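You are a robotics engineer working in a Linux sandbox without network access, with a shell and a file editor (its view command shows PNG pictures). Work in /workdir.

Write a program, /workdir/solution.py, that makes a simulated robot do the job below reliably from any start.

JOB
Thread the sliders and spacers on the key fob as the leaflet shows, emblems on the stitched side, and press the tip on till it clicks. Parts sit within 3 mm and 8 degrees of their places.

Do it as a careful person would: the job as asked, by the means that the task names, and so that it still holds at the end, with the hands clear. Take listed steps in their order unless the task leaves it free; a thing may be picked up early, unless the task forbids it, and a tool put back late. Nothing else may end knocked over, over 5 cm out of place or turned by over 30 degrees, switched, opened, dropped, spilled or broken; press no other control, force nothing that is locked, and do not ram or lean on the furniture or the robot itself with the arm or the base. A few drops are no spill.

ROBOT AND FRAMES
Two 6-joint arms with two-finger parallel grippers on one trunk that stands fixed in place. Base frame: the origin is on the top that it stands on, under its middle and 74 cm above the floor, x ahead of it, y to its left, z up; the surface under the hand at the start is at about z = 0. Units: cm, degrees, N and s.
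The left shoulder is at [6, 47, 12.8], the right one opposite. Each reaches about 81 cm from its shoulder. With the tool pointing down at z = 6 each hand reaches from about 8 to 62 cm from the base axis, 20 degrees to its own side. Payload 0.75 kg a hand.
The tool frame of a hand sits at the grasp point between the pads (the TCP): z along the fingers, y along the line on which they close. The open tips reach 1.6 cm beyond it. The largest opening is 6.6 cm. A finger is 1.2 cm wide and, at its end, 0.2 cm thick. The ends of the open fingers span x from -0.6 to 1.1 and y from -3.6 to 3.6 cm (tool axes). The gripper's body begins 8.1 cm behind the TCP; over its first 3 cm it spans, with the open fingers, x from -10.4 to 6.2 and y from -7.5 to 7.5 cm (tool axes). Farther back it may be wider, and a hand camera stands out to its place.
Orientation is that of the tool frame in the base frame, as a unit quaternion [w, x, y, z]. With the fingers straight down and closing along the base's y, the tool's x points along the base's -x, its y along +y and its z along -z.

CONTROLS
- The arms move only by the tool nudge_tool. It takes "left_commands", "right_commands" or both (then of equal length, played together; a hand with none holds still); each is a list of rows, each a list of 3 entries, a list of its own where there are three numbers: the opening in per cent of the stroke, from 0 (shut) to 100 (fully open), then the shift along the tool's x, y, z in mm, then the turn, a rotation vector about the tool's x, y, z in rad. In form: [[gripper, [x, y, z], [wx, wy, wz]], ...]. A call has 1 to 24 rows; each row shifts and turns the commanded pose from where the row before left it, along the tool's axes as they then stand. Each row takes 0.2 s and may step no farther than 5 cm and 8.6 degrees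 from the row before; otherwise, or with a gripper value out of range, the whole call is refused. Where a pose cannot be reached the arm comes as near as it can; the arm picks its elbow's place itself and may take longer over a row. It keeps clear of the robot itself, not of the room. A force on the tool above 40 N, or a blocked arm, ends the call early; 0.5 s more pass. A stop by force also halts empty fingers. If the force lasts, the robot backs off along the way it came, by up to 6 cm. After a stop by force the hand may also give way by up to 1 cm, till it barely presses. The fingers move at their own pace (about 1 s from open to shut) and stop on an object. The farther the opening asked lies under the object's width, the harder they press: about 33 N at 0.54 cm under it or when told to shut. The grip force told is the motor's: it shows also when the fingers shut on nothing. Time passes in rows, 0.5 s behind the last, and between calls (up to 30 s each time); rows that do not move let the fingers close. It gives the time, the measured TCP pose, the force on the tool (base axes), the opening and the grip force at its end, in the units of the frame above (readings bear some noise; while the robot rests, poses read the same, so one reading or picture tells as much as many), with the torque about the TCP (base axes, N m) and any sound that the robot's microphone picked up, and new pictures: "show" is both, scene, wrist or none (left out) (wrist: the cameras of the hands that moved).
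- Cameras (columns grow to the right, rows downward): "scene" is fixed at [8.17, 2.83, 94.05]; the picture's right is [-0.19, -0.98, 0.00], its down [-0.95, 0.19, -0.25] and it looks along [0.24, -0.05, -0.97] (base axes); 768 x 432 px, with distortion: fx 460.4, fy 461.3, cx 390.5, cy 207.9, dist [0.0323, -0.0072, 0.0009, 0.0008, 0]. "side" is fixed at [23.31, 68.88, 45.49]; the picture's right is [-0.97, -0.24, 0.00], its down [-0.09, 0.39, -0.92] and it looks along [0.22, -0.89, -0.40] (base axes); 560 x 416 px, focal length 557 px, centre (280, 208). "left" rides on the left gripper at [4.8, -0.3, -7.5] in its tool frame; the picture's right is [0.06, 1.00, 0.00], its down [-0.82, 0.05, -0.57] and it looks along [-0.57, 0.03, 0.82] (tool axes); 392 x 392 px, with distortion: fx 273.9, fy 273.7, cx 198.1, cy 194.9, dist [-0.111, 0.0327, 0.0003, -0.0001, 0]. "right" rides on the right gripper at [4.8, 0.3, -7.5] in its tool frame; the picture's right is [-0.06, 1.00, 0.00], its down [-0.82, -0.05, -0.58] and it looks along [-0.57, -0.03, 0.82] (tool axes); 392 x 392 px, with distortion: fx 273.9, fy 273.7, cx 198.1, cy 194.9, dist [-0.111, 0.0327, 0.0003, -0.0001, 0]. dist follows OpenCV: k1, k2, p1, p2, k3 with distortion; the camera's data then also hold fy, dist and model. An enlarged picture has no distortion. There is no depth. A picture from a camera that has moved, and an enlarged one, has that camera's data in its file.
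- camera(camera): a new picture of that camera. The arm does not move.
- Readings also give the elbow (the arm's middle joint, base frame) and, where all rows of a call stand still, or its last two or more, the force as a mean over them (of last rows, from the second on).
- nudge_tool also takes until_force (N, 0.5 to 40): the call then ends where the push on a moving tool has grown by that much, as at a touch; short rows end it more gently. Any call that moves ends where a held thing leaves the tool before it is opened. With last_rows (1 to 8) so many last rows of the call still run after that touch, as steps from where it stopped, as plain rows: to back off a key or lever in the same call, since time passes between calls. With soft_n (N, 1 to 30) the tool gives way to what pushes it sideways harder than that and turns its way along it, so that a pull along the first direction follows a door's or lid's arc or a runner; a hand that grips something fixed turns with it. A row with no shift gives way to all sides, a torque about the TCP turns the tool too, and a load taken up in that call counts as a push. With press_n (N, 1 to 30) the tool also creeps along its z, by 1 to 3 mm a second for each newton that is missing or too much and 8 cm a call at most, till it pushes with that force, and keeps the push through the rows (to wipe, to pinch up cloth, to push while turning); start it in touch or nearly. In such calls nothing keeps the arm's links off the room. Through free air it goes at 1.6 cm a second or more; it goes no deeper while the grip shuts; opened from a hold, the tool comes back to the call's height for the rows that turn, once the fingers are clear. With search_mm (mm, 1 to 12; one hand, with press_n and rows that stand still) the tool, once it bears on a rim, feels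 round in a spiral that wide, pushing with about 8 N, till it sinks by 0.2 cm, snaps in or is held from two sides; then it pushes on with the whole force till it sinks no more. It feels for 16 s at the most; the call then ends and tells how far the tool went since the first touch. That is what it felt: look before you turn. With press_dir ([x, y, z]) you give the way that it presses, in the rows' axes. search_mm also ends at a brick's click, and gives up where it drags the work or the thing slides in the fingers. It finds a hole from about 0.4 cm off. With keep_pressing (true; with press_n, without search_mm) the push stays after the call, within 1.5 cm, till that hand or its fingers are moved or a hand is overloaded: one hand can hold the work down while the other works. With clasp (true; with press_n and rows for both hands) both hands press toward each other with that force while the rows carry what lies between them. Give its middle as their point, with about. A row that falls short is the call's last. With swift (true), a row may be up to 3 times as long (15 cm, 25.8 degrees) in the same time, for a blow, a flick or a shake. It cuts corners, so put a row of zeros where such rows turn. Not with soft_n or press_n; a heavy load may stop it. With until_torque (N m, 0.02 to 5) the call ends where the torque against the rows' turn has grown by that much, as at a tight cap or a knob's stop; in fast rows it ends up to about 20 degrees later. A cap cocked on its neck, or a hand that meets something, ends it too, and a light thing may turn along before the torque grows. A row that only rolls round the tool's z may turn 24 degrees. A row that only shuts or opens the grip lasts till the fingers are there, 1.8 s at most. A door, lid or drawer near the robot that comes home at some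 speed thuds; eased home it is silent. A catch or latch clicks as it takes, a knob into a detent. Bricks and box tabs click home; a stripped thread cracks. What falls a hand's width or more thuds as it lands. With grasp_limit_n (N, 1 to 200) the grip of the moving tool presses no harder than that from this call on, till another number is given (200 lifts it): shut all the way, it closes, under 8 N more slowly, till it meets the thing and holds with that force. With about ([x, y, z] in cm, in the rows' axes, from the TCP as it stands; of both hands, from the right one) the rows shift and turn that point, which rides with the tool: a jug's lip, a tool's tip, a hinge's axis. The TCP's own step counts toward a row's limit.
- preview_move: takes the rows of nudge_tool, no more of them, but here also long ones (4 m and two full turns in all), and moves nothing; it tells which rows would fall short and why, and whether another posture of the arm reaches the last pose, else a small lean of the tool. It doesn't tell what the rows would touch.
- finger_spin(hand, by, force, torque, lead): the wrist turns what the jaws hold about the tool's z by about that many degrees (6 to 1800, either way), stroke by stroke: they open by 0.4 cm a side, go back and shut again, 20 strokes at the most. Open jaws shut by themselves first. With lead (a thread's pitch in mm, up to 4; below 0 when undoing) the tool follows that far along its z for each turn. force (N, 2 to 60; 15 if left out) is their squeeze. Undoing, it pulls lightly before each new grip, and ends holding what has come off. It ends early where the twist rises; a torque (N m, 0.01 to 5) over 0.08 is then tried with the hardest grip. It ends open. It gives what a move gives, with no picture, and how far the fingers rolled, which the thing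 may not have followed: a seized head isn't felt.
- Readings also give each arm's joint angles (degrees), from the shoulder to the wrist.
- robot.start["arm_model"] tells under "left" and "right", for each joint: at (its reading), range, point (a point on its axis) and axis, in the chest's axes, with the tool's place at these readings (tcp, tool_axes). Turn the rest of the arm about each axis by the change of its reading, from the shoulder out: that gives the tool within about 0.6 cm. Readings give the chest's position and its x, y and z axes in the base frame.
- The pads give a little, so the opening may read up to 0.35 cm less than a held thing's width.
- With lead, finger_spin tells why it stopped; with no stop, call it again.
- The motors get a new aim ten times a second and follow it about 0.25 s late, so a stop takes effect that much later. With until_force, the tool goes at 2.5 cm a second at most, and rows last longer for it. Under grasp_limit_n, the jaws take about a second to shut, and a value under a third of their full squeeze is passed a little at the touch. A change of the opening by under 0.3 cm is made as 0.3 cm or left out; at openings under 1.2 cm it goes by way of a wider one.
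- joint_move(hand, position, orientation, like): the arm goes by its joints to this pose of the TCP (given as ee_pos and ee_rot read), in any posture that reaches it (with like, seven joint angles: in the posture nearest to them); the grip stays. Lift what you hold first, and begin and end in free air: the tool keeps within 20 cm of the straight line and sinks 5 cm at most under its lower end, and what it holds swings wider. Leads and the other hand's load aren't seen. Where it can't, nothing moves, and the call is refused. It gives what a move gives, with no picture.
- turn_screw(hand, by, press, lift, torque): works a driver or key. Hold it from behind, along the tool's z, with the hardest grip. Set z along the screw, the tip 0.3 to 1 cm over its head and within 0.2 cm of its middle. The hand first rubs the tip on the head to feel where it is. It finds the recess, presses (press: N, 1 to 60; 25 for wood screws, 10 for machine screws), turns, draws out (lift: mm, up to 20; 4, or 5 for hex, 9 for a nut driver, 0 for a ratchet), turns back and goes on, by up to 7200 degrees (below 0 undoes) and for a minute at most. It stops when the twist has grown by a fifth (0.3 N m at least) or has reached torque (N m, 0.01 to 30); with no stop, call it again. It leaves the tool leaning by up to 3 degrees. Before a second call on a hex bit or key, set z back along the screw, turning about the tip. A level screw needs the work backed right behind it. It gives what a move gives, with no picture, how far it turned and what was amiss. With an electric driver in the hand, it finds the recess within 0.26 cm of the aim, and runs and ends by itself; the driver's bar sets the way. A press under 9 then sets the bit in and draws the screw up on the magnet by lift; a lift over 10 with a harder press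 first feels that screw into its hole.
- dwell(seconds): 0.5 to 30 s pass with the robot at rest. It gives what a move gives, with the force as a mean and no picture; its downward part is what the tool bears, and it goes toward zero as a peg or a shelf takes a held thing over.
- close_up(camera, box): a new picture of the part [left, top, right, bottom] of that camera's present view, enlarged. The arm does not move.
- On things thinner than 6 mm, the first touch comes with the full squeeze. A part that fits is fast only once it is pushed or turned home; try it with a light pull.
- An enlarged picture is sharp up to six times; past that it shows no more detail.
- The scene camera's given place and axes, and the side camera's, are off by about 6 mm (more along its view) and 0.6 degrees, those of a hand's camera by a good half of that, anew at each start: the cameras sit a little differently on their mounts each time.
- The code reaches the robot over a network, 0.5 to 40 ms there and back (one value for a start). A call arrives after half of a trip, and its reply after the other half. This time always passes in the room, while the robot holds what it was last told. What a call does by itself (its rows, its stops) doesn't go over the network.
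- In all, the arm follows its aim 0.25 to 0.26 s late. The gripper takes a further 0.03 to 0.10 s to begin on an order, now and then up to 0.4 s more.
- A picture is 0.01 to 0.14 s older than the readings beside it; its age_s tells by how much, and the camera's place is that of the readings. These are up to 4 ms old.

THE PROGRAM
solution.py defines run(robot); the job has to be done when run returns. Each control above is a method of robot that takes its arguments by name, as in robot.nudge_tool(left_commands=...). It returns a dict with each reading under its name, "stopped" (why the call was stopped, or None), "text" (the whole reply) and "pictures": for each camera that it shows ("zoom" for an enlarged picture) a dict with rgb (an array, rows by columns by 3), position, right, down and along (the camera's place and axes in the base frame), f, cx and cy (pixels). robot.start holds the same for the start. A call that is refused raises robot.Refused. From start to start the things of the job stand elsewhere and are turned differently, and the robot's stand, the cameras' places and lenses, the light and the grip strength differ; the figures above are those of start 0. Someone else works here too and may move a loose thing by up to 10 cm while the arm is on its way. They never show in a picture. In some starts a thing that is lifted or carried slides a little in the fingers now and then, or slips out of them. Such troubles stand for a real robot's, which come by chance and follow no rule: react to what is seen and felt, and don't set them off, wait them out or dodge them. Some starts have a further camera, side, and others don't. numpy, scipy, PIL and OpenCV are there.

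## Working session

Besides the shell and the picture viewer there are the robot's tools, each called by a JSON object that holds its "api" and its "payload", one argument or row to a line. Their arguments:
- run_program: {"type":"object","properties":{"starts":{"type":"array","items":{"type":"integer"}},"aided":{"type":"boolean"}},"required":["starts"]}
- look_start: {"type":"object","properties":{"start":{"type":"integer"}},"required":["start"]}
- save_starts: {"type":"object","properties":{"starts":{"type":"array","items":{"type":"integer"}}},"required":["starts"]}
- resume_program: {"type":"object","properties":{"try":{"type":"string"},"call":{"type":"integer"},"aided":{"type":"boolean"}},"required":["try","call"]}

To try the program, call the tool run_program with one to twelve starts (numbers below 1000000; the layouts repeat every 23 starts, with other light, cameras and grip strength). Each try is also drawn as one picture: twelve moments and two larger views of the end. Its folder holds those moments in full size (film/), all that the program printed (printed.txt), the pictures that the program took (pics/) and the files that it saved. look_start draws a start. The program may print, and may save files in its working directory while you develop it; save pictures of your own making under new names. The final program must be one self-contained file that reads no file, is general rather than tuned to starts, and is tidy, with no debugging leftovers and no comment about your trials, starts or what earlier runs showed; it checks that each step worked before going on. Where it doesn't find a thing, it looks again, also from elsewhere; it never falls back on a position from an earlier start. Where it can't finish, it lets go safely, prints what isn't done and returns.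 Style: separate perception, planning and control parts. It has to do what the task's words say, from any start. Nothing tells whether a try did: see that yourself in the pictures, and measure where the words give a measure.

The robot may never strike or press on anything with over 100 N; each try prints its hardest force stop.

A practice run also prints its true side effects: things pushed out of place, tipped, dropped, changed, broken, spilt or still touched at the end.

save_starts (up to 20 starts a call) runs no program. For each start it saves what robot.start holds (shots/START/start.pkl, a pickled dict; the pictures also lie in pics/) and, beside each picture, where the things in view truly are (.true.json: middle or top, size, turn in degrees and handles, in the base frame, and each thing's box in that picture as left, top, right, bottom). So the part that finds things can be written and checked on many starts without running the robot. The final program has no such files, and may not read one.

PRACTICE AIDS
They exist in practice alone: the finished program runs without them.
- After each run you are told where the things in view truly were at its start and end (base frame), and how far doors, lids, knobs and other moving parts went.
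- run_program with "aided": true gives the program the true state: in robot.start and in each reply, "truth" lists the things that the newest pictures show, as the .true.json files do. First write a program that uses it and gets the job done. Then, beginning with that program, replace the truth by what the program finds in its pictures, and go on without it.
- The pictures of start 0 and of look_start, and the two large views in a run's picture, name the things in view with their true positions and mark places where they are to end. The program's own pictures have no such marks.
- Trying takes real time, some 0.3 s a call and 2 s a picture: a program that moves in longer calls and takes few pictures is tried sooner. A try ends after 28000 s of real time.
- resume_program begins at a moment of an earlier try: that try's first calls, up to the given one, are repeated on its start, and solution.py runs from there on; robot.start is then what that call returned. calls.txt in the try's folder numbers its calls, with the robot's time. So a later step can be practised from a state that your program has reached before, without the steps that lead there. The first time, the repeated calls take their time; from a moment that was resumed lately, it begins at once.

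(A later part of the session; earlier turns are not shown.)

View /workdir/v/a.png

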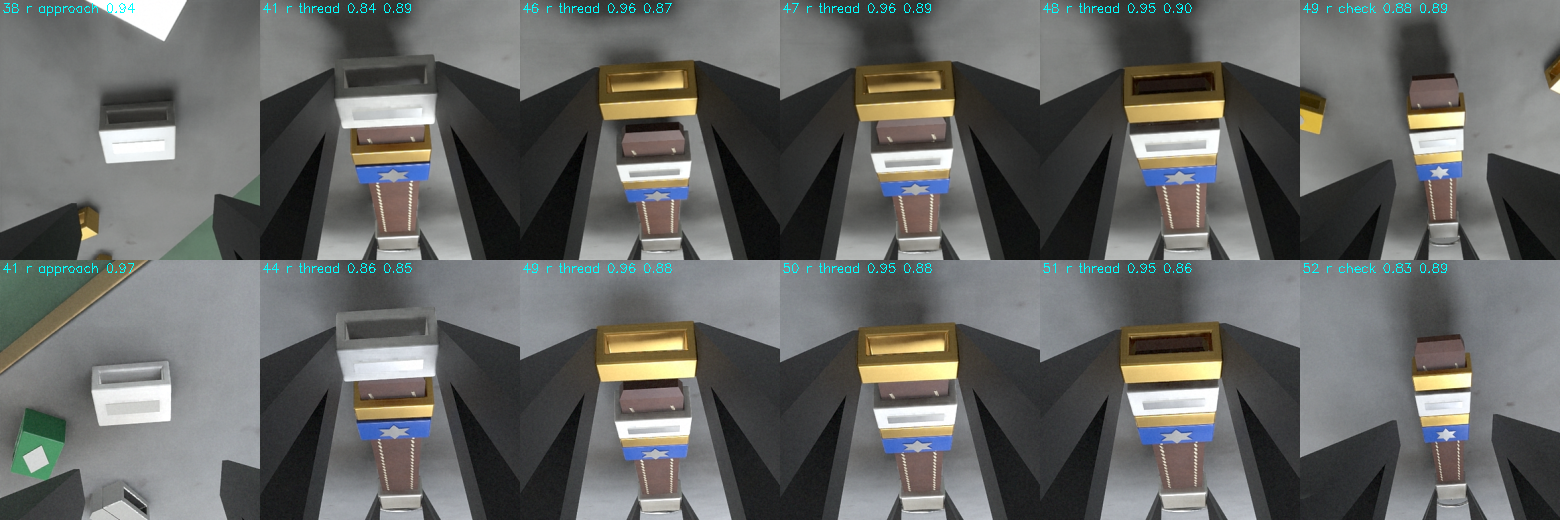

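```bash
cd /workdir && ./build.sh final && python3 dev/lint.py solution.py; wc solution.py; cat src/10_edges.py src/11_things.py src/12_hand.py
```

```text
undefined []
unused []
attrs ['Refused', 'as_matrix', 'as_rotvec', 'close_up', 'cycle', 'default_rng', 'elements', 'equations', 'from_euler', 'from_matrix', 'from_quat', 'multivariate_normal', 'nudge_tool']
long []
  2611  13471 115493 solution.py


# ======================================================================== things

@dataclass
class Edges:
    """Points along the edges of a model, with the two faces that meet at each."""
    points: np.ndarray
    tangents: np.ndarray
    faces: np.ndarray
    bevels: np.ndarray
    weights: np.ndarray
    step: float
    inside: list = ()

    @classmethod
    def along(cls, lines, step, inside=()):
        """Samples lines of the form (start, end, one face, other face, bevel, weight)."""
        rows = []
        for start, end, one, other, bevel, weight in lines:
            length = np.linalg.norm(end - start)
            count = max(1, round(length / step))
            weight = weight * length / (count * step)
            for share in (np.arange(count) + 0.5) / count:
                point = start + share * (end - start)
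                rows.append((point, (end - start) / length, (one, other), bevel, weight))
        return cls(*(np.array(column, float) for column in zip(*rows)), step, inside)


def section(x, width, height):
    return np.array([(x, y * width / 2, z * height / 2)
                     for y, z in ((-1, -1), (1, -1), (1, 1), (-1, 1))])


def corners_of(sections):
    return np.vstack([section(*cut) for cut in sections])


def drawn(corners, face, weight=1.0, bevel=0.0):
    """The lines of a figure that lies in a face."""
    corners = np.asarray(corners, float) - bevel * face
    return [(start, end, face, face, bevel, weight)
            for start, end in zip(corners, np.roll(corners, -1, axis=0))]


def lofted(sections, bevel=0.0, ends=(True, True)):
    """The lines of a body with these sections along x, as (x, width, height)."""
    inward = np.zeros(len(sections))
    inward[[0, -1]] = bevel * ends[0], -bevel * ends[1]
    rings = [section(x + move, width - 2 * bevel, height - 2 * bevel)
             for (x, width, height), move in zip(sections, inward)]
    sides = [unit(np.cross(np.roll(ring, -1, axis=0) - ring, following - ring))
             for ring, following in zip(rings, rings[1:])]
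    faces = [[-X] * 4, *sides, [X] * 4]
    lines = []
    for i, ring in enumerate(rings):
        last = i == len(rings) - 1
        for k in range(4):
            if (i > 0 or ends[0]) and (not last or ends[1]):
                lines.append((ring[k], ring[(k + 1) % 4], faces[i][k], faces[i + 1][k], bevel, 1.0))
            if not last:
                lines.append((ring[k], rings[i + 1][k], sides[i][k], sides[i][k - 1], bevel, 1.0))
    return lines


def star(points, outer, inner):
    angles = np.arange(2 * points) * np.pi / points
    return np.c_[np.cos(angles), np.sin(angles)] * np.tile((outer, inner), points)[:, None]


def rectangle(length, width):
    return section(0, length, width)[:, 1:]


def moved(lines, pose):
    turn = pose[:3, :3]
    return [(transform(pose, start), transform(pose, end), turn @ one, turn @ other, bevel, weight)
            for start, end, one, other, bevel, weight in lines]


def raised(figure, height):
    return np.c_[figure, np.full(len(figure), height)]


@dataclass(eq=False)
class Shape:
    """A model: its lines, the corners of its body, how closely its edges are sampled, and the
    solids within it that hide some of them."""
    lines: list
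    corners: np.ndarray = None
    step: float = 0.06
    inside: list = ()

    @cached_property
    def fine(self):
        return Edges.along(self.lines, self.step, self.inside)

    @cached_property
    def coarse(self):
        return Edges.along(self.lines, 3.5 * self.step, self.inside)

    @cached_property
    def solid(self):
        return Solid.around(self.corners)


WIDTH, HEIGHT = 2.3, 1.1
STRAP_LENGTH, HEAD_LENGTH, HEAD_WIDTH, FOB_LENGTH = 11.5, 2.6, 2.2, 17.8
BARE_END = 1.25
BOARD_SIZE = np.array([28.0, 60.0, 1.4])
BOARD_TOP = BOARD_SIZE[2]
STRAP_HEIGHT = BOARD_TOP + HEIGHT / 2


def mouth(x):
    return drawn(section(x, 1.86, 0.55), np.sign(x) * X, 0.9, 0.05)


def tube(length):
    """Parts have their hole along x, their width along y and their emblem toward z."""
    body = lofted([(-length / 2, WIDTH, HEIGHT), (length / 2, WIDTH, HEIGHT)], 0.06)
    return Shape(body + mouth(-length / 2) + mouth(length / 2),
                 box_corners((length / 2, WIDTH / 2, HEIGHT / 2)))


def tip_shape():
    """The tip has its mouth toward x."""
    cap = [(-1.06, 1.52, 0.92), (-0.55, 2.33, 1.135), (0.01, 2.33, 1.135)]
    sleeve = [(0.01, 2.26, 1.085), (1.06, 2.26, 1.085)]
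    return Shape(lofted(cap) + lofted(sleeve, 0.07, (False, True)) + mouth(1.06),
                 corners_of([*cap[:2], sleeve[1]]))


def leaflet_shape():
    """The leaflet stands on its origin and leans back toward x."""
    page = [(0, -21, 0), (0, 21, 0), (13.5, 21, 26.5), (13.5, -21, 26.5)]
    lines = drawn(page, unit(np.array([-26.5, 0, 13.5])))
    return Shape(lines[:2] + lines[3:], np.array(page + [(19.3, -21, 0), (19.3, 21, 0)]), 0.4)


SLIDER, SPACER, TIP = tube(1.4), tube(0.8), tip_shape()

# The fob has its origin at the end of the strap, x toward the head and the stitches toward z.
STRAP_SECTIONS = [(0, 1.5, 0.26), (0.41, 1.8, 0.5), (STRAP_LENGTH, 1.8, 0.5)]
HEAD_SECTIONS = [(x, HEAD_WIDTH, HEIGHT) for x in (STRAP_LENGTH, STRAP_LENGTH + HEAD_LENGTH)]
STITCH_LINES = [(np.array([0.95, y, 0.27]), np.array([11.25, y, 0.27]), Z, Z, 0.0, 0.5)
                for y in (-0.64, -0.56, 0.56, 0.64)]
RING_LINES = [line for radius in (1.33, 1.57)
              for line in drawn(raised(star(12, radius, radius) + (16.08, 0), 0), Z, 0.3)]
NOSE_LINES = lofted([*STRAP_SECTIONS[:2], (0.6, 1.8, 0.5)], 0, (True, False))
STRAP = Shape(lofted(STRAP_SECTIONS, 0, (True, False)), corners_of(STRAP_SECTIONS))
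HEAD = Shape(lofted(HEAD_SECTIONS, 0.06), corners_of(HEAD_SECTIONS))
STRETCH = Shape(lofted([(x, *STRAP_SECTIONS[1][1:]) for x in (-0.25, 0.25)], 0, (False, False)))
ENDS = Shape(NOSE_LINES + HEAD.lines + RING_LINES)
FOB = Shape(STRAP.lines + STITCH_LINES + HEAD.lines + RING_LINES,
            corners_of([(0, WIDTH, HEIGHT), HEAD_SECTIONS[1], (FOB_LENGTH, 3.3, HEIGHT)]),
            inside=[STRAP.solid.grown(-0.04), HEAD.solid.grown(-0.1)])
FOB_SURROUNDINGS = box_corners((10, 2.3, 0.8), 8.5 * X)
BOARD = Shape(lofted([(side * BOARD_SIZE[0] / 2, *BOARD_SIZE[1:]) for side in (-1, 1)]),
              box_corners(BOARD_SIZE / 2), 0.4)
LEAFLET = leaflet_shape()


@dataclass(eq=False)
class Kind:
    """A kind of part. Its hue is in degrees, and None for white and silver."""
    name: str
    shape: Shape
    hue: float = None
    figure: np.ndarray = None

    @cached_property
    def emblem(self):
        return Shape(drawn(raised(self.figure, HEIGHT / 2 + 0.05), Z), step=0.04)

    @cached_property
    def model(self):
        if self.figure is None:
            return self.shape
        return Shape(self.shape.lines + self.emblem.lines, self.shape.corners)

    @cached_property
    def threaded(self):
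        """The lines that neither the strap nor a neighbour on it hides from above."""
        return Shape([(start, end, *rest) for start, end, *rest in self.model.lines
                      if start[0] != end[0] or min(start[2], end[2]) > 0.35], step=0.1)

    @property
    def length(self):
        return np.ptp(self.shape.corners[:, 0])

    def alike(self, pose, wanted):
        """Of the poses in which the body looks as it does in this one, the nearest to another."""
        axes = (0 * X, X) if self.shape is TIP else (0 * X, X, Y, Z)
        return min((pose @ spin(axis, np.pi) for axis in axes), key=lambda p: gap(p, wanted)[1])


BLUE = Kind("blue slider", SLIDER, 220, star(6, 0.59, 0.31))
WHITE = Kind("white slider", SLIDER, None, rectangle(0.42, 1.6))
RED = Kind("red slider", SLIDER, 355, star(4, 0.625, 0.21))
YELLOW = Kind("yellow slider", SLIDER, 48, star(10, 0.41, 0.41))
GREEN = Kind("green slider", SLIDER, 145, star(2, 0.46, 0.825))
BRASS = Kind("brass spacer", SPACER, 44)
SILVER = Kind("silver tip", TIP)
LEAFLET_ORDER = [BLUE, BRASS, WHITE, BRASS, RED, BRASS, YELLOW, BRASS, GREEN, SILVER]


@dataclass(eq=False)
class Part:
    """A part, the evidence that its emblem is toward z, and the doubt about its place in cm."""
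    kind: Kind
    pose: np.ndarray
    evidence: float = 0.0
    doubt: float = 0.1

    @property
    def place(self):
        return self.pose[:3, 3]

    @property
    def solid(self):
        return self.kind.shape.solid.at(self.pose)

    def weigh(self, evidence):
        self.evidence += evidence
        if self.evidence < 0:
            self.pose, self.evidence = self.pose @ spin(X, np.pi), -self.evidence


@dataclass(frozen=True)
class Load:
    """The parts on the strap in their order, and how far from its end each of them begins."""
    kinds: tuple = ()
    starts: tuple = ()

    @property
    def parts(self):
        return [Part(kind, shift(start + kind.length / 2))
                for kind, start in zip(self.kinds, self.starts)]

    @cached_property
    def fob(self):
        """The shape of the fob with this load."""
        if not self.kinds:
            return FOB
        lines = [line for part in self.parts for line in moved(part.kind.model.lines, part.pose)]
        stack = Solid.around(np.vstack([part.solid.corners for part in self.parts]))
        return Shape(FOB.lines + lines, FOB.corners, inside=[stack.grown(-0.1), *FOB.inside])

    def pushed(self, depth):
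        """The load once something has come this far onto the strap."""
        starts = ()
        for kind, start in zip(self.kinds[::-1], self.starts[::-1]):
            starts = (max(start, depth), *starts)
            depth = starts[0] + kind.length
        return self if starts == self.starts else Load(self.kinds, starts)

    def added(self, kind, depth):
        """The load with one more part, whose mouth is this far onto the strap."""
        return Load((*self.kinds, kind), (*self.pushed(depth).starts, depth - kind.length))


@dataclass
class Bench:
    """What is known of the things on the table. The fob's pose is that in which it rests, and
    no parts can be on it but the so many that have been put on."""
    board: np.ndarray = None
    leaflet: np.ndarray = None
    fob: np.ndarray = None
    loose: list = field(default_factory=list)
    load: Load = Load()
    put_on: int = 0

    @property
    def board_solid(self):
        return BOARD.solid.at(self.board)

    def beyond_board(self, points):
        """How far points lie outside of the board, seen from above; negative over it."""
        local = transform(inverse(self.board), points)
        return (np.abs(local[..., :2]) - BOARD_SIZE[:2] / 2).max(axis=-1)

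    def nearest_rim(self, point):
        """A pose on the board's nearest top edge, with x pointing off the board and z up."""
        local = transform(inverse(self.board), point)
        axis = np.argmax(np.abs(local[:2]) - BOARD_SIZE[:2] / 2)
        outward = np.eye(3)[axis] * np.sign(local[axis])
        local[axis], local[2] = outward[axis] * BOARD_SIZE[axis] / 2, BOARD_TOP / 2
        return self.board @ frame(rotation(Z * heading(outward)), local)

    def shape(self):
        """The fob and the well known loose parts as one shape, in the fob's frame."""
        fob = self.load.fob
        lines = [line for part in self.loose if part.doubt < 0.2
                 for line in moved(part.kind.shape.lines, inverse(self.fob) @ part.pose)]
        return Shape(fob.lines + lines, step=0.1, inside=fob.inside)


# The hand, in the tool frame. PAD is the middle of the line on which the finger ends bear, and
# SIGHT is the direction in which the hand's camera sees it.
STROKE = 6.6
PAD = np.array([0.285, 0.0, 1.6])
SIGHT = unit(PAD - (4.8, 0, -7.5))
DOWN = np.diag([-1.0, 1.0, -1.0])
BODY_BOXES = [((3.2, 7.5, 1.6), (0, 0, -9.3)), ((1.5, 2.0, 1.5), (4.8, 0, -8.6)),
              ((4.1, 2.3, 2.2), (-7, 0, -11.3)), ((3.5, 3.5, 6.0), (0, 0, -16.5))]
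BODY_SOLIDS = [Solid.around(box_corners(*box)) for box in BODY_BOXES]
BODY_POINTS = np.vstack([
    lattice(*(np.linspace(-side, side, int(side / 2) + 2) for side in half)) + centre
    for half, centre in BODY_BOXES])
FOREARM_RADIUS = 4.0


def finger_points(side, backs):
    """Points on a shut finger, at these distances behind its end."""
    return np.array([(x, side * y, PAD[2] - back) for back in backs
                     for x in np.linspace(-0.22 - 0.33 * back, 0.79 + 0.3 * back, 3)
                     for y in (0.094 * back, 0.16 + 0.45 * back)])


FINGER_BACKS = (0, 0.3, 0.6, 0.9, 1.2, 1.6, 2.0, 2.6, 3.4, 4.5, 6.0)
FINGER_POINTS = np.vstack([finger_points(side, FINGER_BACKS) for side in (-1, 1)])
FINGER_TRAVEL = np.repeat([-Y / 2, Y / 2], len(FINGER_POINTS) // 2, axis=0)
FINGER_SOLIDS = {side: Solid.around(finger_points(side, (0, 6))) for side in (-1, 1)}


def finger_solids(pose, opening):
    return [solid.at(pose @ shift(y=side * opening / 2)) for side, solid in FINGER_SOLIDS.items()]


def finger_shape(opening):
    """The edges of the fingers that stand out against the table in the hand's own camera."""
    face, lines = unit(X - Z), []
    for side in (-1, 1):
        near, far, outer, far_back, outer_back = np.array([
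            (0.79, -0.01, 1.6), (-0.22, -0.01, 1.6), (0.79, 0.14, 1.6),
            (-1.37, 0.32, -1.9), (1.11, 1.275, -0.4)]) * (1, side, 1) + side * opening / 2 * Y
        lines += [(start, end, face, face, 0.0, 1.0) for start, end in
                  ((near, far), (near, outer), (far, far_back), (outer, outer_back))]
    return Shape(lines)
```

```bash
cd /workdir && cat src/50_control.py src/55_threading.py
```

```text
# ======================================================================== control

ROUGH, FINE = np.eye(3) / 0.4, np.eye(3) / 0.13


class Drive:
    """Plays rows on one arm or both, passes the readings on to both, and counts the clicks."""

    def __init__(self, robot):
        self.robot, self.clicks = robot, 0
        self.arms = {name: Arm(self, name) for name in (LEFT, RIGHT)}

    def send(self, aims):
        """Plays the aims, which are given by arm."""
        rows = {name: [row for aim in aims[name] for row in self.arms[name].rows(aim)]
                for name in aims}
        count = max(map(len, rows.values()))
        for name in rows:
            rows[name] += self.arms[name].rows(self.arms[name].aim) * (count - len(rows[name]))
        for first in range(0, count, 24):
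            stop = self.call({f"{name}_commands": rows[name][first:first + 24] for name in rows})
            if stop:
                for name in rows:
                    self.arms[name].forget_aim()
                raise Trouble(f"a move ended early ({stop})")

    def call(self, commands):
        """Plays the rows of one call, and tells what stopped them, if anything did."""
        try:
            reply = self.robot.nudge_tool(**commands)
        except self.robot.Refused as refusal:
            return str(refusal)
        self.clicks += "snap" in reply["text"] or "click" in reply["text"]
        for arm in self.arms.values():
            arm.note(reply)
        return reply["stopped"]


class Arm:
    """Brings the readings of one arm to given poses, in spite of sag and friction.

    Friction keeps a joint from following a share of what it is asked, up to its trail. Its sag
    changes slowly, and is learnt from where it comes to rest. Its stiffness is in N cm/rad.
    """
    STICK = np.array([0.75, 0.97, 0.85, 0.77, 0.75, 0.55])
    TRAIL = np.array([0.16, 0.68, 0.45, 0.19, 0.24, 0.21]) * DEG
    STIFFNESS = np.array([4300, 26500, 22700, 7800, 3700, 1040])

    def __init__(self, drive, name):
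        self.drive, self.name = drive, name
        self.linkage = Linkage(drive.robot.start, name)
        self.note(drive.robot.start)
        self.aim, self.sag, self.grip = self.reading, np.zeros(6), 100.0

    def note(self, reply):
        turn = Rotation.from_quat(np.roll(reply[f"{self.name}_ee_rot"], -1)).as_matrix()
        self.reading = frame(turn, reply[f"{self.name}_ee_pos"])
        self.opening = reply[f"{self.name}_opening"]
        self.force = np.array(reply[f"{self.name}_force"])

    def forget_aim(self):
        self.aim = self.linkage.pose(self.joints - self.sag)

    @property
    def joints(self):
        return self.linkage.joints(self.reading)

    @property
    def pad_slopes(self):
        """How the pad moves with each joint."""
        to_pad = lever(self.reading[:3, 3], transform(self.reading, PAD))
        return (to_pad @ self.linkage.jacobian(self.joints))[:3]

    def rest(self, joints, aim):
        """Where joints come to rest that are drawn toward these aims."""
        goal = aim + self.sag
        return goal - np.clip(self.STICK * (goal - joints), -self.TRAIL, self.TRAIL)

    def rows(self, aim):
        """The rows that lead on to an aim, which is then taken as commanded."""
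        start, twist = self.aim, twist_between(self.aim, aim)
        count = int(max(np.divide(gap(start, aim), (4.8, 8.2 * DEG)))) + 1
        rows = []
        for share in np.arange(1, count + 1) / count:
            following = nudged(start, share * twist)
            step = inverse(self.aim) @ following
            way, turn = 10 * step[:3, 3], rotation_vector(step[:3, :3])
            rows.append([self.grip, way.tolist(), turn.tolist()])
            self.aim = following
        return rows

    def send(self, aims):
        self.drive.send({self.name: aims})

    def play(self, aims):
        """Plays the aims in free air, and learns the sag from the outcome."""
        start = expected = self.joints
        for aim in self.linkage.joints(np.array(aims)):
            expected = self.rest(expected, aim)
        self.send(aims)
        self.sag += np.clip(np.abs(expected - start) / DEG, 0.2, 0.8) * (self.joints - expected)

    def follow(self, readings):
        """Goes through these readings, with each joint aimed ahead by its trail."""
        path = self.linkage.joints(np.array(readings))
        steps = np.diff(path, axis=0, prepend=[self.joints])
        leads = np.clip(steps * self.STICK / (1 - self.STICK), -self.TRAIL, self.TRAIL)
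        self.play([self.linkage.pose(joints) for joints in path + leads - self.sag])

    def miss(self, target):
        return transform(target, PAD) - transform(self.reading, PAD)

    def trim(self, target, weights):
        """Shifts the aim so as to bring the pad to its target. Turns are too coarse for that."""
        joints, aim = self.joints, self.linkage.joints(self.aim)
        to_joints = np.linalg.pinv(self.linkage.jacobian(joints), 1e-4)[:, :3]
        to_pad, way = self.pad_slopes, self.miss(target)

        def misses(step):
            moved = to_pad @ (self.rest(joints, aim + to_joints @ step) - joints)
            return np.r_[weights @ (moved - way), 0.03 * np.linalg.norm(weights, 2) * step]

        self.play([shift(*least_squares(misses, way, diff_step=0.05).x) @ self.aim])

    def advance(self, way):
        """Shifts the aim slowly. While the joints keep their sense, the pad goes just as far."""
        shares = np.linspace(0, 1, int(np.linalg.norm(way) / 0.25) + 2)[1:]
        self.send([shift(*share * way) @ self.aim for share in shares])

    def relax(self):
        """Aims at where the arm is, which would else creep on toward its old aim."""
        self.send([self.linkage.pose(self.joints - self.sag)])

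    def pushing(self, aim, force):
        """What to aim for instead so that the pad, where it is, exerts this force."""
        strain = force @ self.pad_slopes / self.STIFFNESS
        return self.linkage.pose(self.linkage.joints(aim) + strain)

        self.grip = float(np.clip(100 * opening / STROKE, 0, 100))
        self.send([self.aim] * 2)


class Hand:
    """An arm with its camera, which moves and looks in the frame of the bench."""

    def __init__(self, robot, arm):
        self.robot, self.arm, self.name = robot, arm, arm.name
        self.calibration = Calibration(arm.linkage, arm.reading)
        self.lens = View.of(robot.start["pictures"][self.name])
        self.mount = inverse(arm.reading) @ self.lens.pose
        self.grey = np.ones(3)
        self.part = self.held = self.grasp = None

    @property
    def pose(self):
        return self.calibration.true_pose(self.arm.reading)

    @property
    def fingers(self):
        return finger_solids(self.pose, self.arm.opening)

    def look(self, points):
        """An enlarged view of these points."""
        whole = View(self.lens.rgb, self.pose @ self.mount, self.lens.focal, self.lens.centre)
        pixels = np.clip(whole.project(points), 0, whole.size)
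        half = int(np.clip(np.ptp(pixels, axis=0).max() / 2, whole.size[0] / 12, whole.size[0] / 2))
        centre = np.clip((pixels.min(axis=0) + pixels.max(axis=0)) / 2, half, whole.size - half)
        box = [int(side) for side in (*centre - half, *centre + half)]
        view = View.of(self.robot.close_up(camera=self.name, box=box)["pictures"]["zoom"])
        self.calibration.move_on(self.arm.reading)
        return self.placed(view)

    def placed(self, view):
        return View(view.rgb, self.pose @ self.mount, view.focal, view.centre)

    def in_tool(self, view):
        return View(view.rgb, self.mount, view.focal, view.centre)

    def learn_mount(self):
        """Finds how the camera sits on the hand from where it sees the fingers."""
        self.arm.set_grip(4.1)
        view = self.look(transform(self.pose, box_corners((1.5, 3.4, 0), PAD - Z)))
        found = find_fingers(self.in_tool(view), self.arm.opening)
        if found.share > 0.75:
            self.mount = inverse(found.pose) @ self.mount

    def look_at_part(self, view):
        """Finds how the part sits between the fingers, where it may have slipped."""
        if self.holds(self.grasp.width):
            fingers = finger_solids(np.eye(4), self.arm.opening)
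            for slip in (0.1, 1.0):
                held = self.held.loosened(slip * np.array([0.3, 0.1, 0.3, 0.03, 0.15, 0.03]), PAD)
                found = track(self.in_tool(view), self.part.kind.model, held, fingers)
                if found.share > 0.75 and held.surprise(found) < 16:
                    break
            if found.share > 0.5:
                self.held = held.updated(found)
                return
        raise Trouble(f"the {self.part.kind.name} is not in the hand as it should be")

    def follow(self, poses):
        self.arm.follow([self.calibration.reading_for(pose) for pose in poses])

    def move(self, pose, step=0.8):
        """Goes straight to a pose."""
        start = self.pose
        count = int(max(np.divide(gap(start, pose), (step, 4 * DEG)))) + 1
        twist = twist_between(start, pose)
        self.follow([nudged(start, twist * (i + 1) / count) for i in range(count)])

    def settle(self, pose, weights=FINE, tries=3):
        """Shifts the hand till its pad is as in this pose. The weights are inverse tolerances."""
        target = self.calibration.reading_for(pose)
        for _ in range(tries):
            if np.linalg.norm(weights @ self.arm.miss(target)) > 1:
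                self.arm.trim(target, weights)

    def go(self, pose, weights=FINE):
        self.move(pose)
        self.settle(pose, weights)

    def close(self, width):
        """Shuts the fingers, and tells whether they hold something this wide."""
        self.arm.set_grip(0)
        return self.holds(width)

    def holds(self, width):
        return width - 0.45 < self.arm.opening < width + 0.2

    def release(self, opening):
        self.arm.set_grip(opening)
        self.part = None
        self.move(shift(z=HOVER) @ self.pose)


class Overhead:
    """The scene camera, whose pose is set right by the board that it first sees."""

    def __init__(self, robot):
        self.robot = robot
        self.lens = View.of(robot.start["pictures"]["scene"])
        self.pose = None

    def look(self, box):
        view = View.of(self.robot.close_up(camera="scene", box=box)["pictures"]["zoom"])
        return view if self.pose is None else View(view.rgb, self.pose, view.focal, view.centre)

    def survey(self, bench):
        """Finds the board and the leaflet, and gives a sharp view of all about the board."""
        overview = self.look([0, 0, *self.lens.size.tolist()])
        board = find_large(overview, BOARD, shift(35, 0, BOARD_TOP / 2), 36, 22)
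        if board.share < 0.3:
            raise Trouble("the board is not in sight")
        lens = View(self.lens.rgb, overview.pose, self.lens.focal, self.lens.centre)
        boxes = tile_boxes(lens, work_area(board.pose), 5)
        view = stitched(overview, [self.look(box) for box in boxes])
        if self.pose is None:
            view, bench.board = levelled(view, refit_board(view, board.pose).pose)
            self.pose = overview.pose = view.pose
        else:
            flat = laid_flat(board.pose, BOARD_TOP / 2)
            bench.board = fit(view, BOARD.fine, flat, FLAT_DOUBT, 0.8).pose
        guess = shift(bench.board[0, 3] + 20, bench.board[1, 3])
        bench.leaflet = find_large(overview, LEAFLET, guess, 30, 20).pose
        return view


class Threader:
    """Threads what the right hand holds on the fob that the left hand holds up.

    The depth of a part tells how far the strap has entered it, and is negative before that.
    """
    RUN_UP = 3.0
    ASIDE = [(0, 0.02), (0, 0.02), (0, 0.12), (0, -0.1), (0.12, 0), (-0.12, 0)]

    def __init__(self, left, right, bench):
        self.left, self.right, self.bench = left, right, bench
        self.holder = self.belief = None
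        self.expect(bench.fob)

    @property
    def fob(self):
        """The belief in the fob's pose, which follows the left hand."""
        pose = self.left.pose @ inverse(self.holder) @ self.belief.pose
        return Belief(pose, self.belief.spread)

    @property
    def rise(self):
        """The angle at which the strap rises toward its end."""
        return -np.arcsin(self.fob.pose[2, 0])

    @property
    def mouth(self):
        """The pose of the held part's mouth in the tool frame."""
        return self.right.held.pose @ shift(self.right.part.kind.length / 2)

    @property
    def offset(self):
        """The depth of the held part, and how far its mouth is beside the strap and above it."""
        return (inverse(self.fob.pose) @ self.right.pose @ self.mouth)[:3, 3]

    def tool(self, depth):
        return self.fob.pose @ shift(depth) @ inverse(self.mouth)

    def believe(self, fob):
        self.holder, self.belief = self.left.pose, fob

    def expect(self, pose):
        """Takes the fob to be at this pose, from which it may have turned between the fingers."""
        pad = transform(self.left.pose, PAD)
        self.believe(Belief(pose, covariance(np.repeat([0.1, 0.03], 3), pad, pose[:3, 3])))

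    def find_fob(self, view, covers, doubt):
        """Finds the fob, which may seem to be off by so many cm, or by more if it has slipped."""
        if not self.left.holds(HEAD_WIDTH):
            raise Trouble("the fob is no longer held")
        covers = [*covers, *self.right.fingers, *self.left.fingers]
        for doubt in (doubt, 0.6):
            fob = self.fob.loosened(doubt * np.repeat([1, 0.06], 3), self.fob.place)
            found = track(view, self.bench.load.fob, fob, covers)
            if found.share > 0.7 and fob.surprise(found) < 20:
                break
        if found.share < 0.55:
            raise Trouble("the fob is not where it was")
        self.believe(fob.updated(found))
        return covers

    def look_along(self, hand, doubt):
        """Looks at the whole fob with an empty hand or the one that holds it."""
        view = hand.look(transform(self.fob.pose, FOB_SURROUNDINGS))
        return view, self.find_fob(view, [], doubt)

    def look(self, doubt=0.06):
        """Looks at the held part and the fob together."""
        right = self.right
        view = right.look(np.vstack([transform(self.fob.pose, box_corners((8, 2, 0.8), 7.5 * X)),
                                     transform(right.pose, box_corners(1.4, PAD))]))
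        right.look_at_part(view)
        self.find_fob(view, [right.part.kind.shape.solid.at(right.pose @ right.held.pose)], doubt)

    def advance(self, depth, aside=(0, 0)):
        """Moves on to a depth. Of a small miss across the strap, half is put down to chance.

        The fingers stand out beyond a spacer, and push the other parts that much ahead of it.
        """
        way = (depth, *aside) - self.offset
        way[1:] -= np.clip(way[1:], -0.1, 0.1) / 2
        self.right.arm.advance(self.fob.pose[:3, :3] @ way)
        lead = 0.25 * (self.right.part.kind is BRASS)
        self.bench.load = self.bench.load.pushed(self.offset[0] + lead)

    def line_up(self, aside):
        """Brings the mouth up to the strap's end, and tells whether it faces that."""
        self.right.move(self.tool(-self.RUN_UP + 0.6))
        holder = self.left.pose
        for depths in ((-1.9, -1.45), (-0.85, -0.3)):
            for depth in depths:
                self.advance(depth, aside)
                if gap(holder, self.left.pose)[0] > 0.2:
                    raise Trouble(f"the {self.right.part.kind.name} meets the strap too early")
            self.look()
        return np.abs(self.offset[1:] - aside).max() < 0.17

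    def enter(self, aside):
        """Moves the part over the strap's end, and tells whether that went in.

        A part that has caught the tapered end may need a firmer push. The tip always does.
        """
        is_tip = self.right.part.kind is SILVER
        self.bench.put_on = len(self.bench.load.kinds) + (not is_tip)
        self.advance(0.15, aside)
        for _ in range(3):
            self.advance(0.75, np.array(aside) / 2)
            self.look(0.1)
            depth, *across = self.offset
            if depth < 0.12 or np.abs(across).max() > 0.25:
                break
            if depth > (0.18 if is_tip else 0.45):
                return True
        return False

    def back_off(self):
        """Draws the hand back along the strap, clear of its end."""
        way = (self.RUN_UP + self.offset[0]) * self.fob.pose[:3, 0]
        self.right.move(shift(*-way) @ self.right.pose, 0.5)

    def get_on(self):
        self.look(0.35)
        for aside in self.ASIDE:
            if self.line_up(aside) and self.enter(aside):
                return
            self.back_off()
            self.look(0.15)
        raise Trouble(f"the {self.right.part.kind.name} does not go on the strap")

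    def slide_on(self):
        depth = self.right.part.kind.length + BARE_END
        for _ in range(3):
            if self.offset[0] < depth - 0.1:
                self.advance(depth, self.offset[1:])

    def press_on(self, clicks):
        """Presses the tip and the fob together, harder and harder, till there is another click."""
        drive, along = self.left.arm.drive, self.fob.pose[:3, 0]
        aims = {name: arm.aim for name, arm in drive.arms.items()}

        def press(forces):
            drive.send({name: [drive.arms[name].pushing(aims[name], sense * force * along)
                               for force in forces] for name, sense in ((LEFT, -1), (RIGHT, 1))})

        force = 0
        while force < 18 and drive.clicks == clicks:
            force += 2
            press((force - 1, force))
        press(np.linspace(force, 2, force // 2 + 1))
        if drive.clicks == clicks:
            raise Trouble("the tip does not click")

    def check(self, load):
        """Looks at the fob from above, to see that it bears this load."""
        self.bench.load, self.bench.put_on = load, len(load.kinds)
        view, covers = self.look_along(self.right, 0.2)
        self.bench.load, pose = read_load(view, load.kinds, self.fob.pose, covers, 1.0)
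        self.believe(Belief(pose, self.fob.spread))
        if self.bench.load.kinds != load.kinds:
            raise Trouble(f"the {load.kinds[-1].name} is not on the strap")
        self.find_fob(view, [], 0.1)

    def thread(self):
        right, kind, clicks = self.right, self.right.part.kind, self.right.arm.drive.clicks
        try:
            self.get_on()
            if kind is SILVER:
                self.press_on(clicks)
            else:
                self.slide_on()
        except Trouble:
            if kind is not SILVER or right.arm.drive.clicks == clicks:
                if right.holds(WIDTH):
                    self.back_off()
                raise
        load = self.bench.load.added(kind, self.offset[0])
        right.release(WIDTH + 1.0)
        self.check(load)
```

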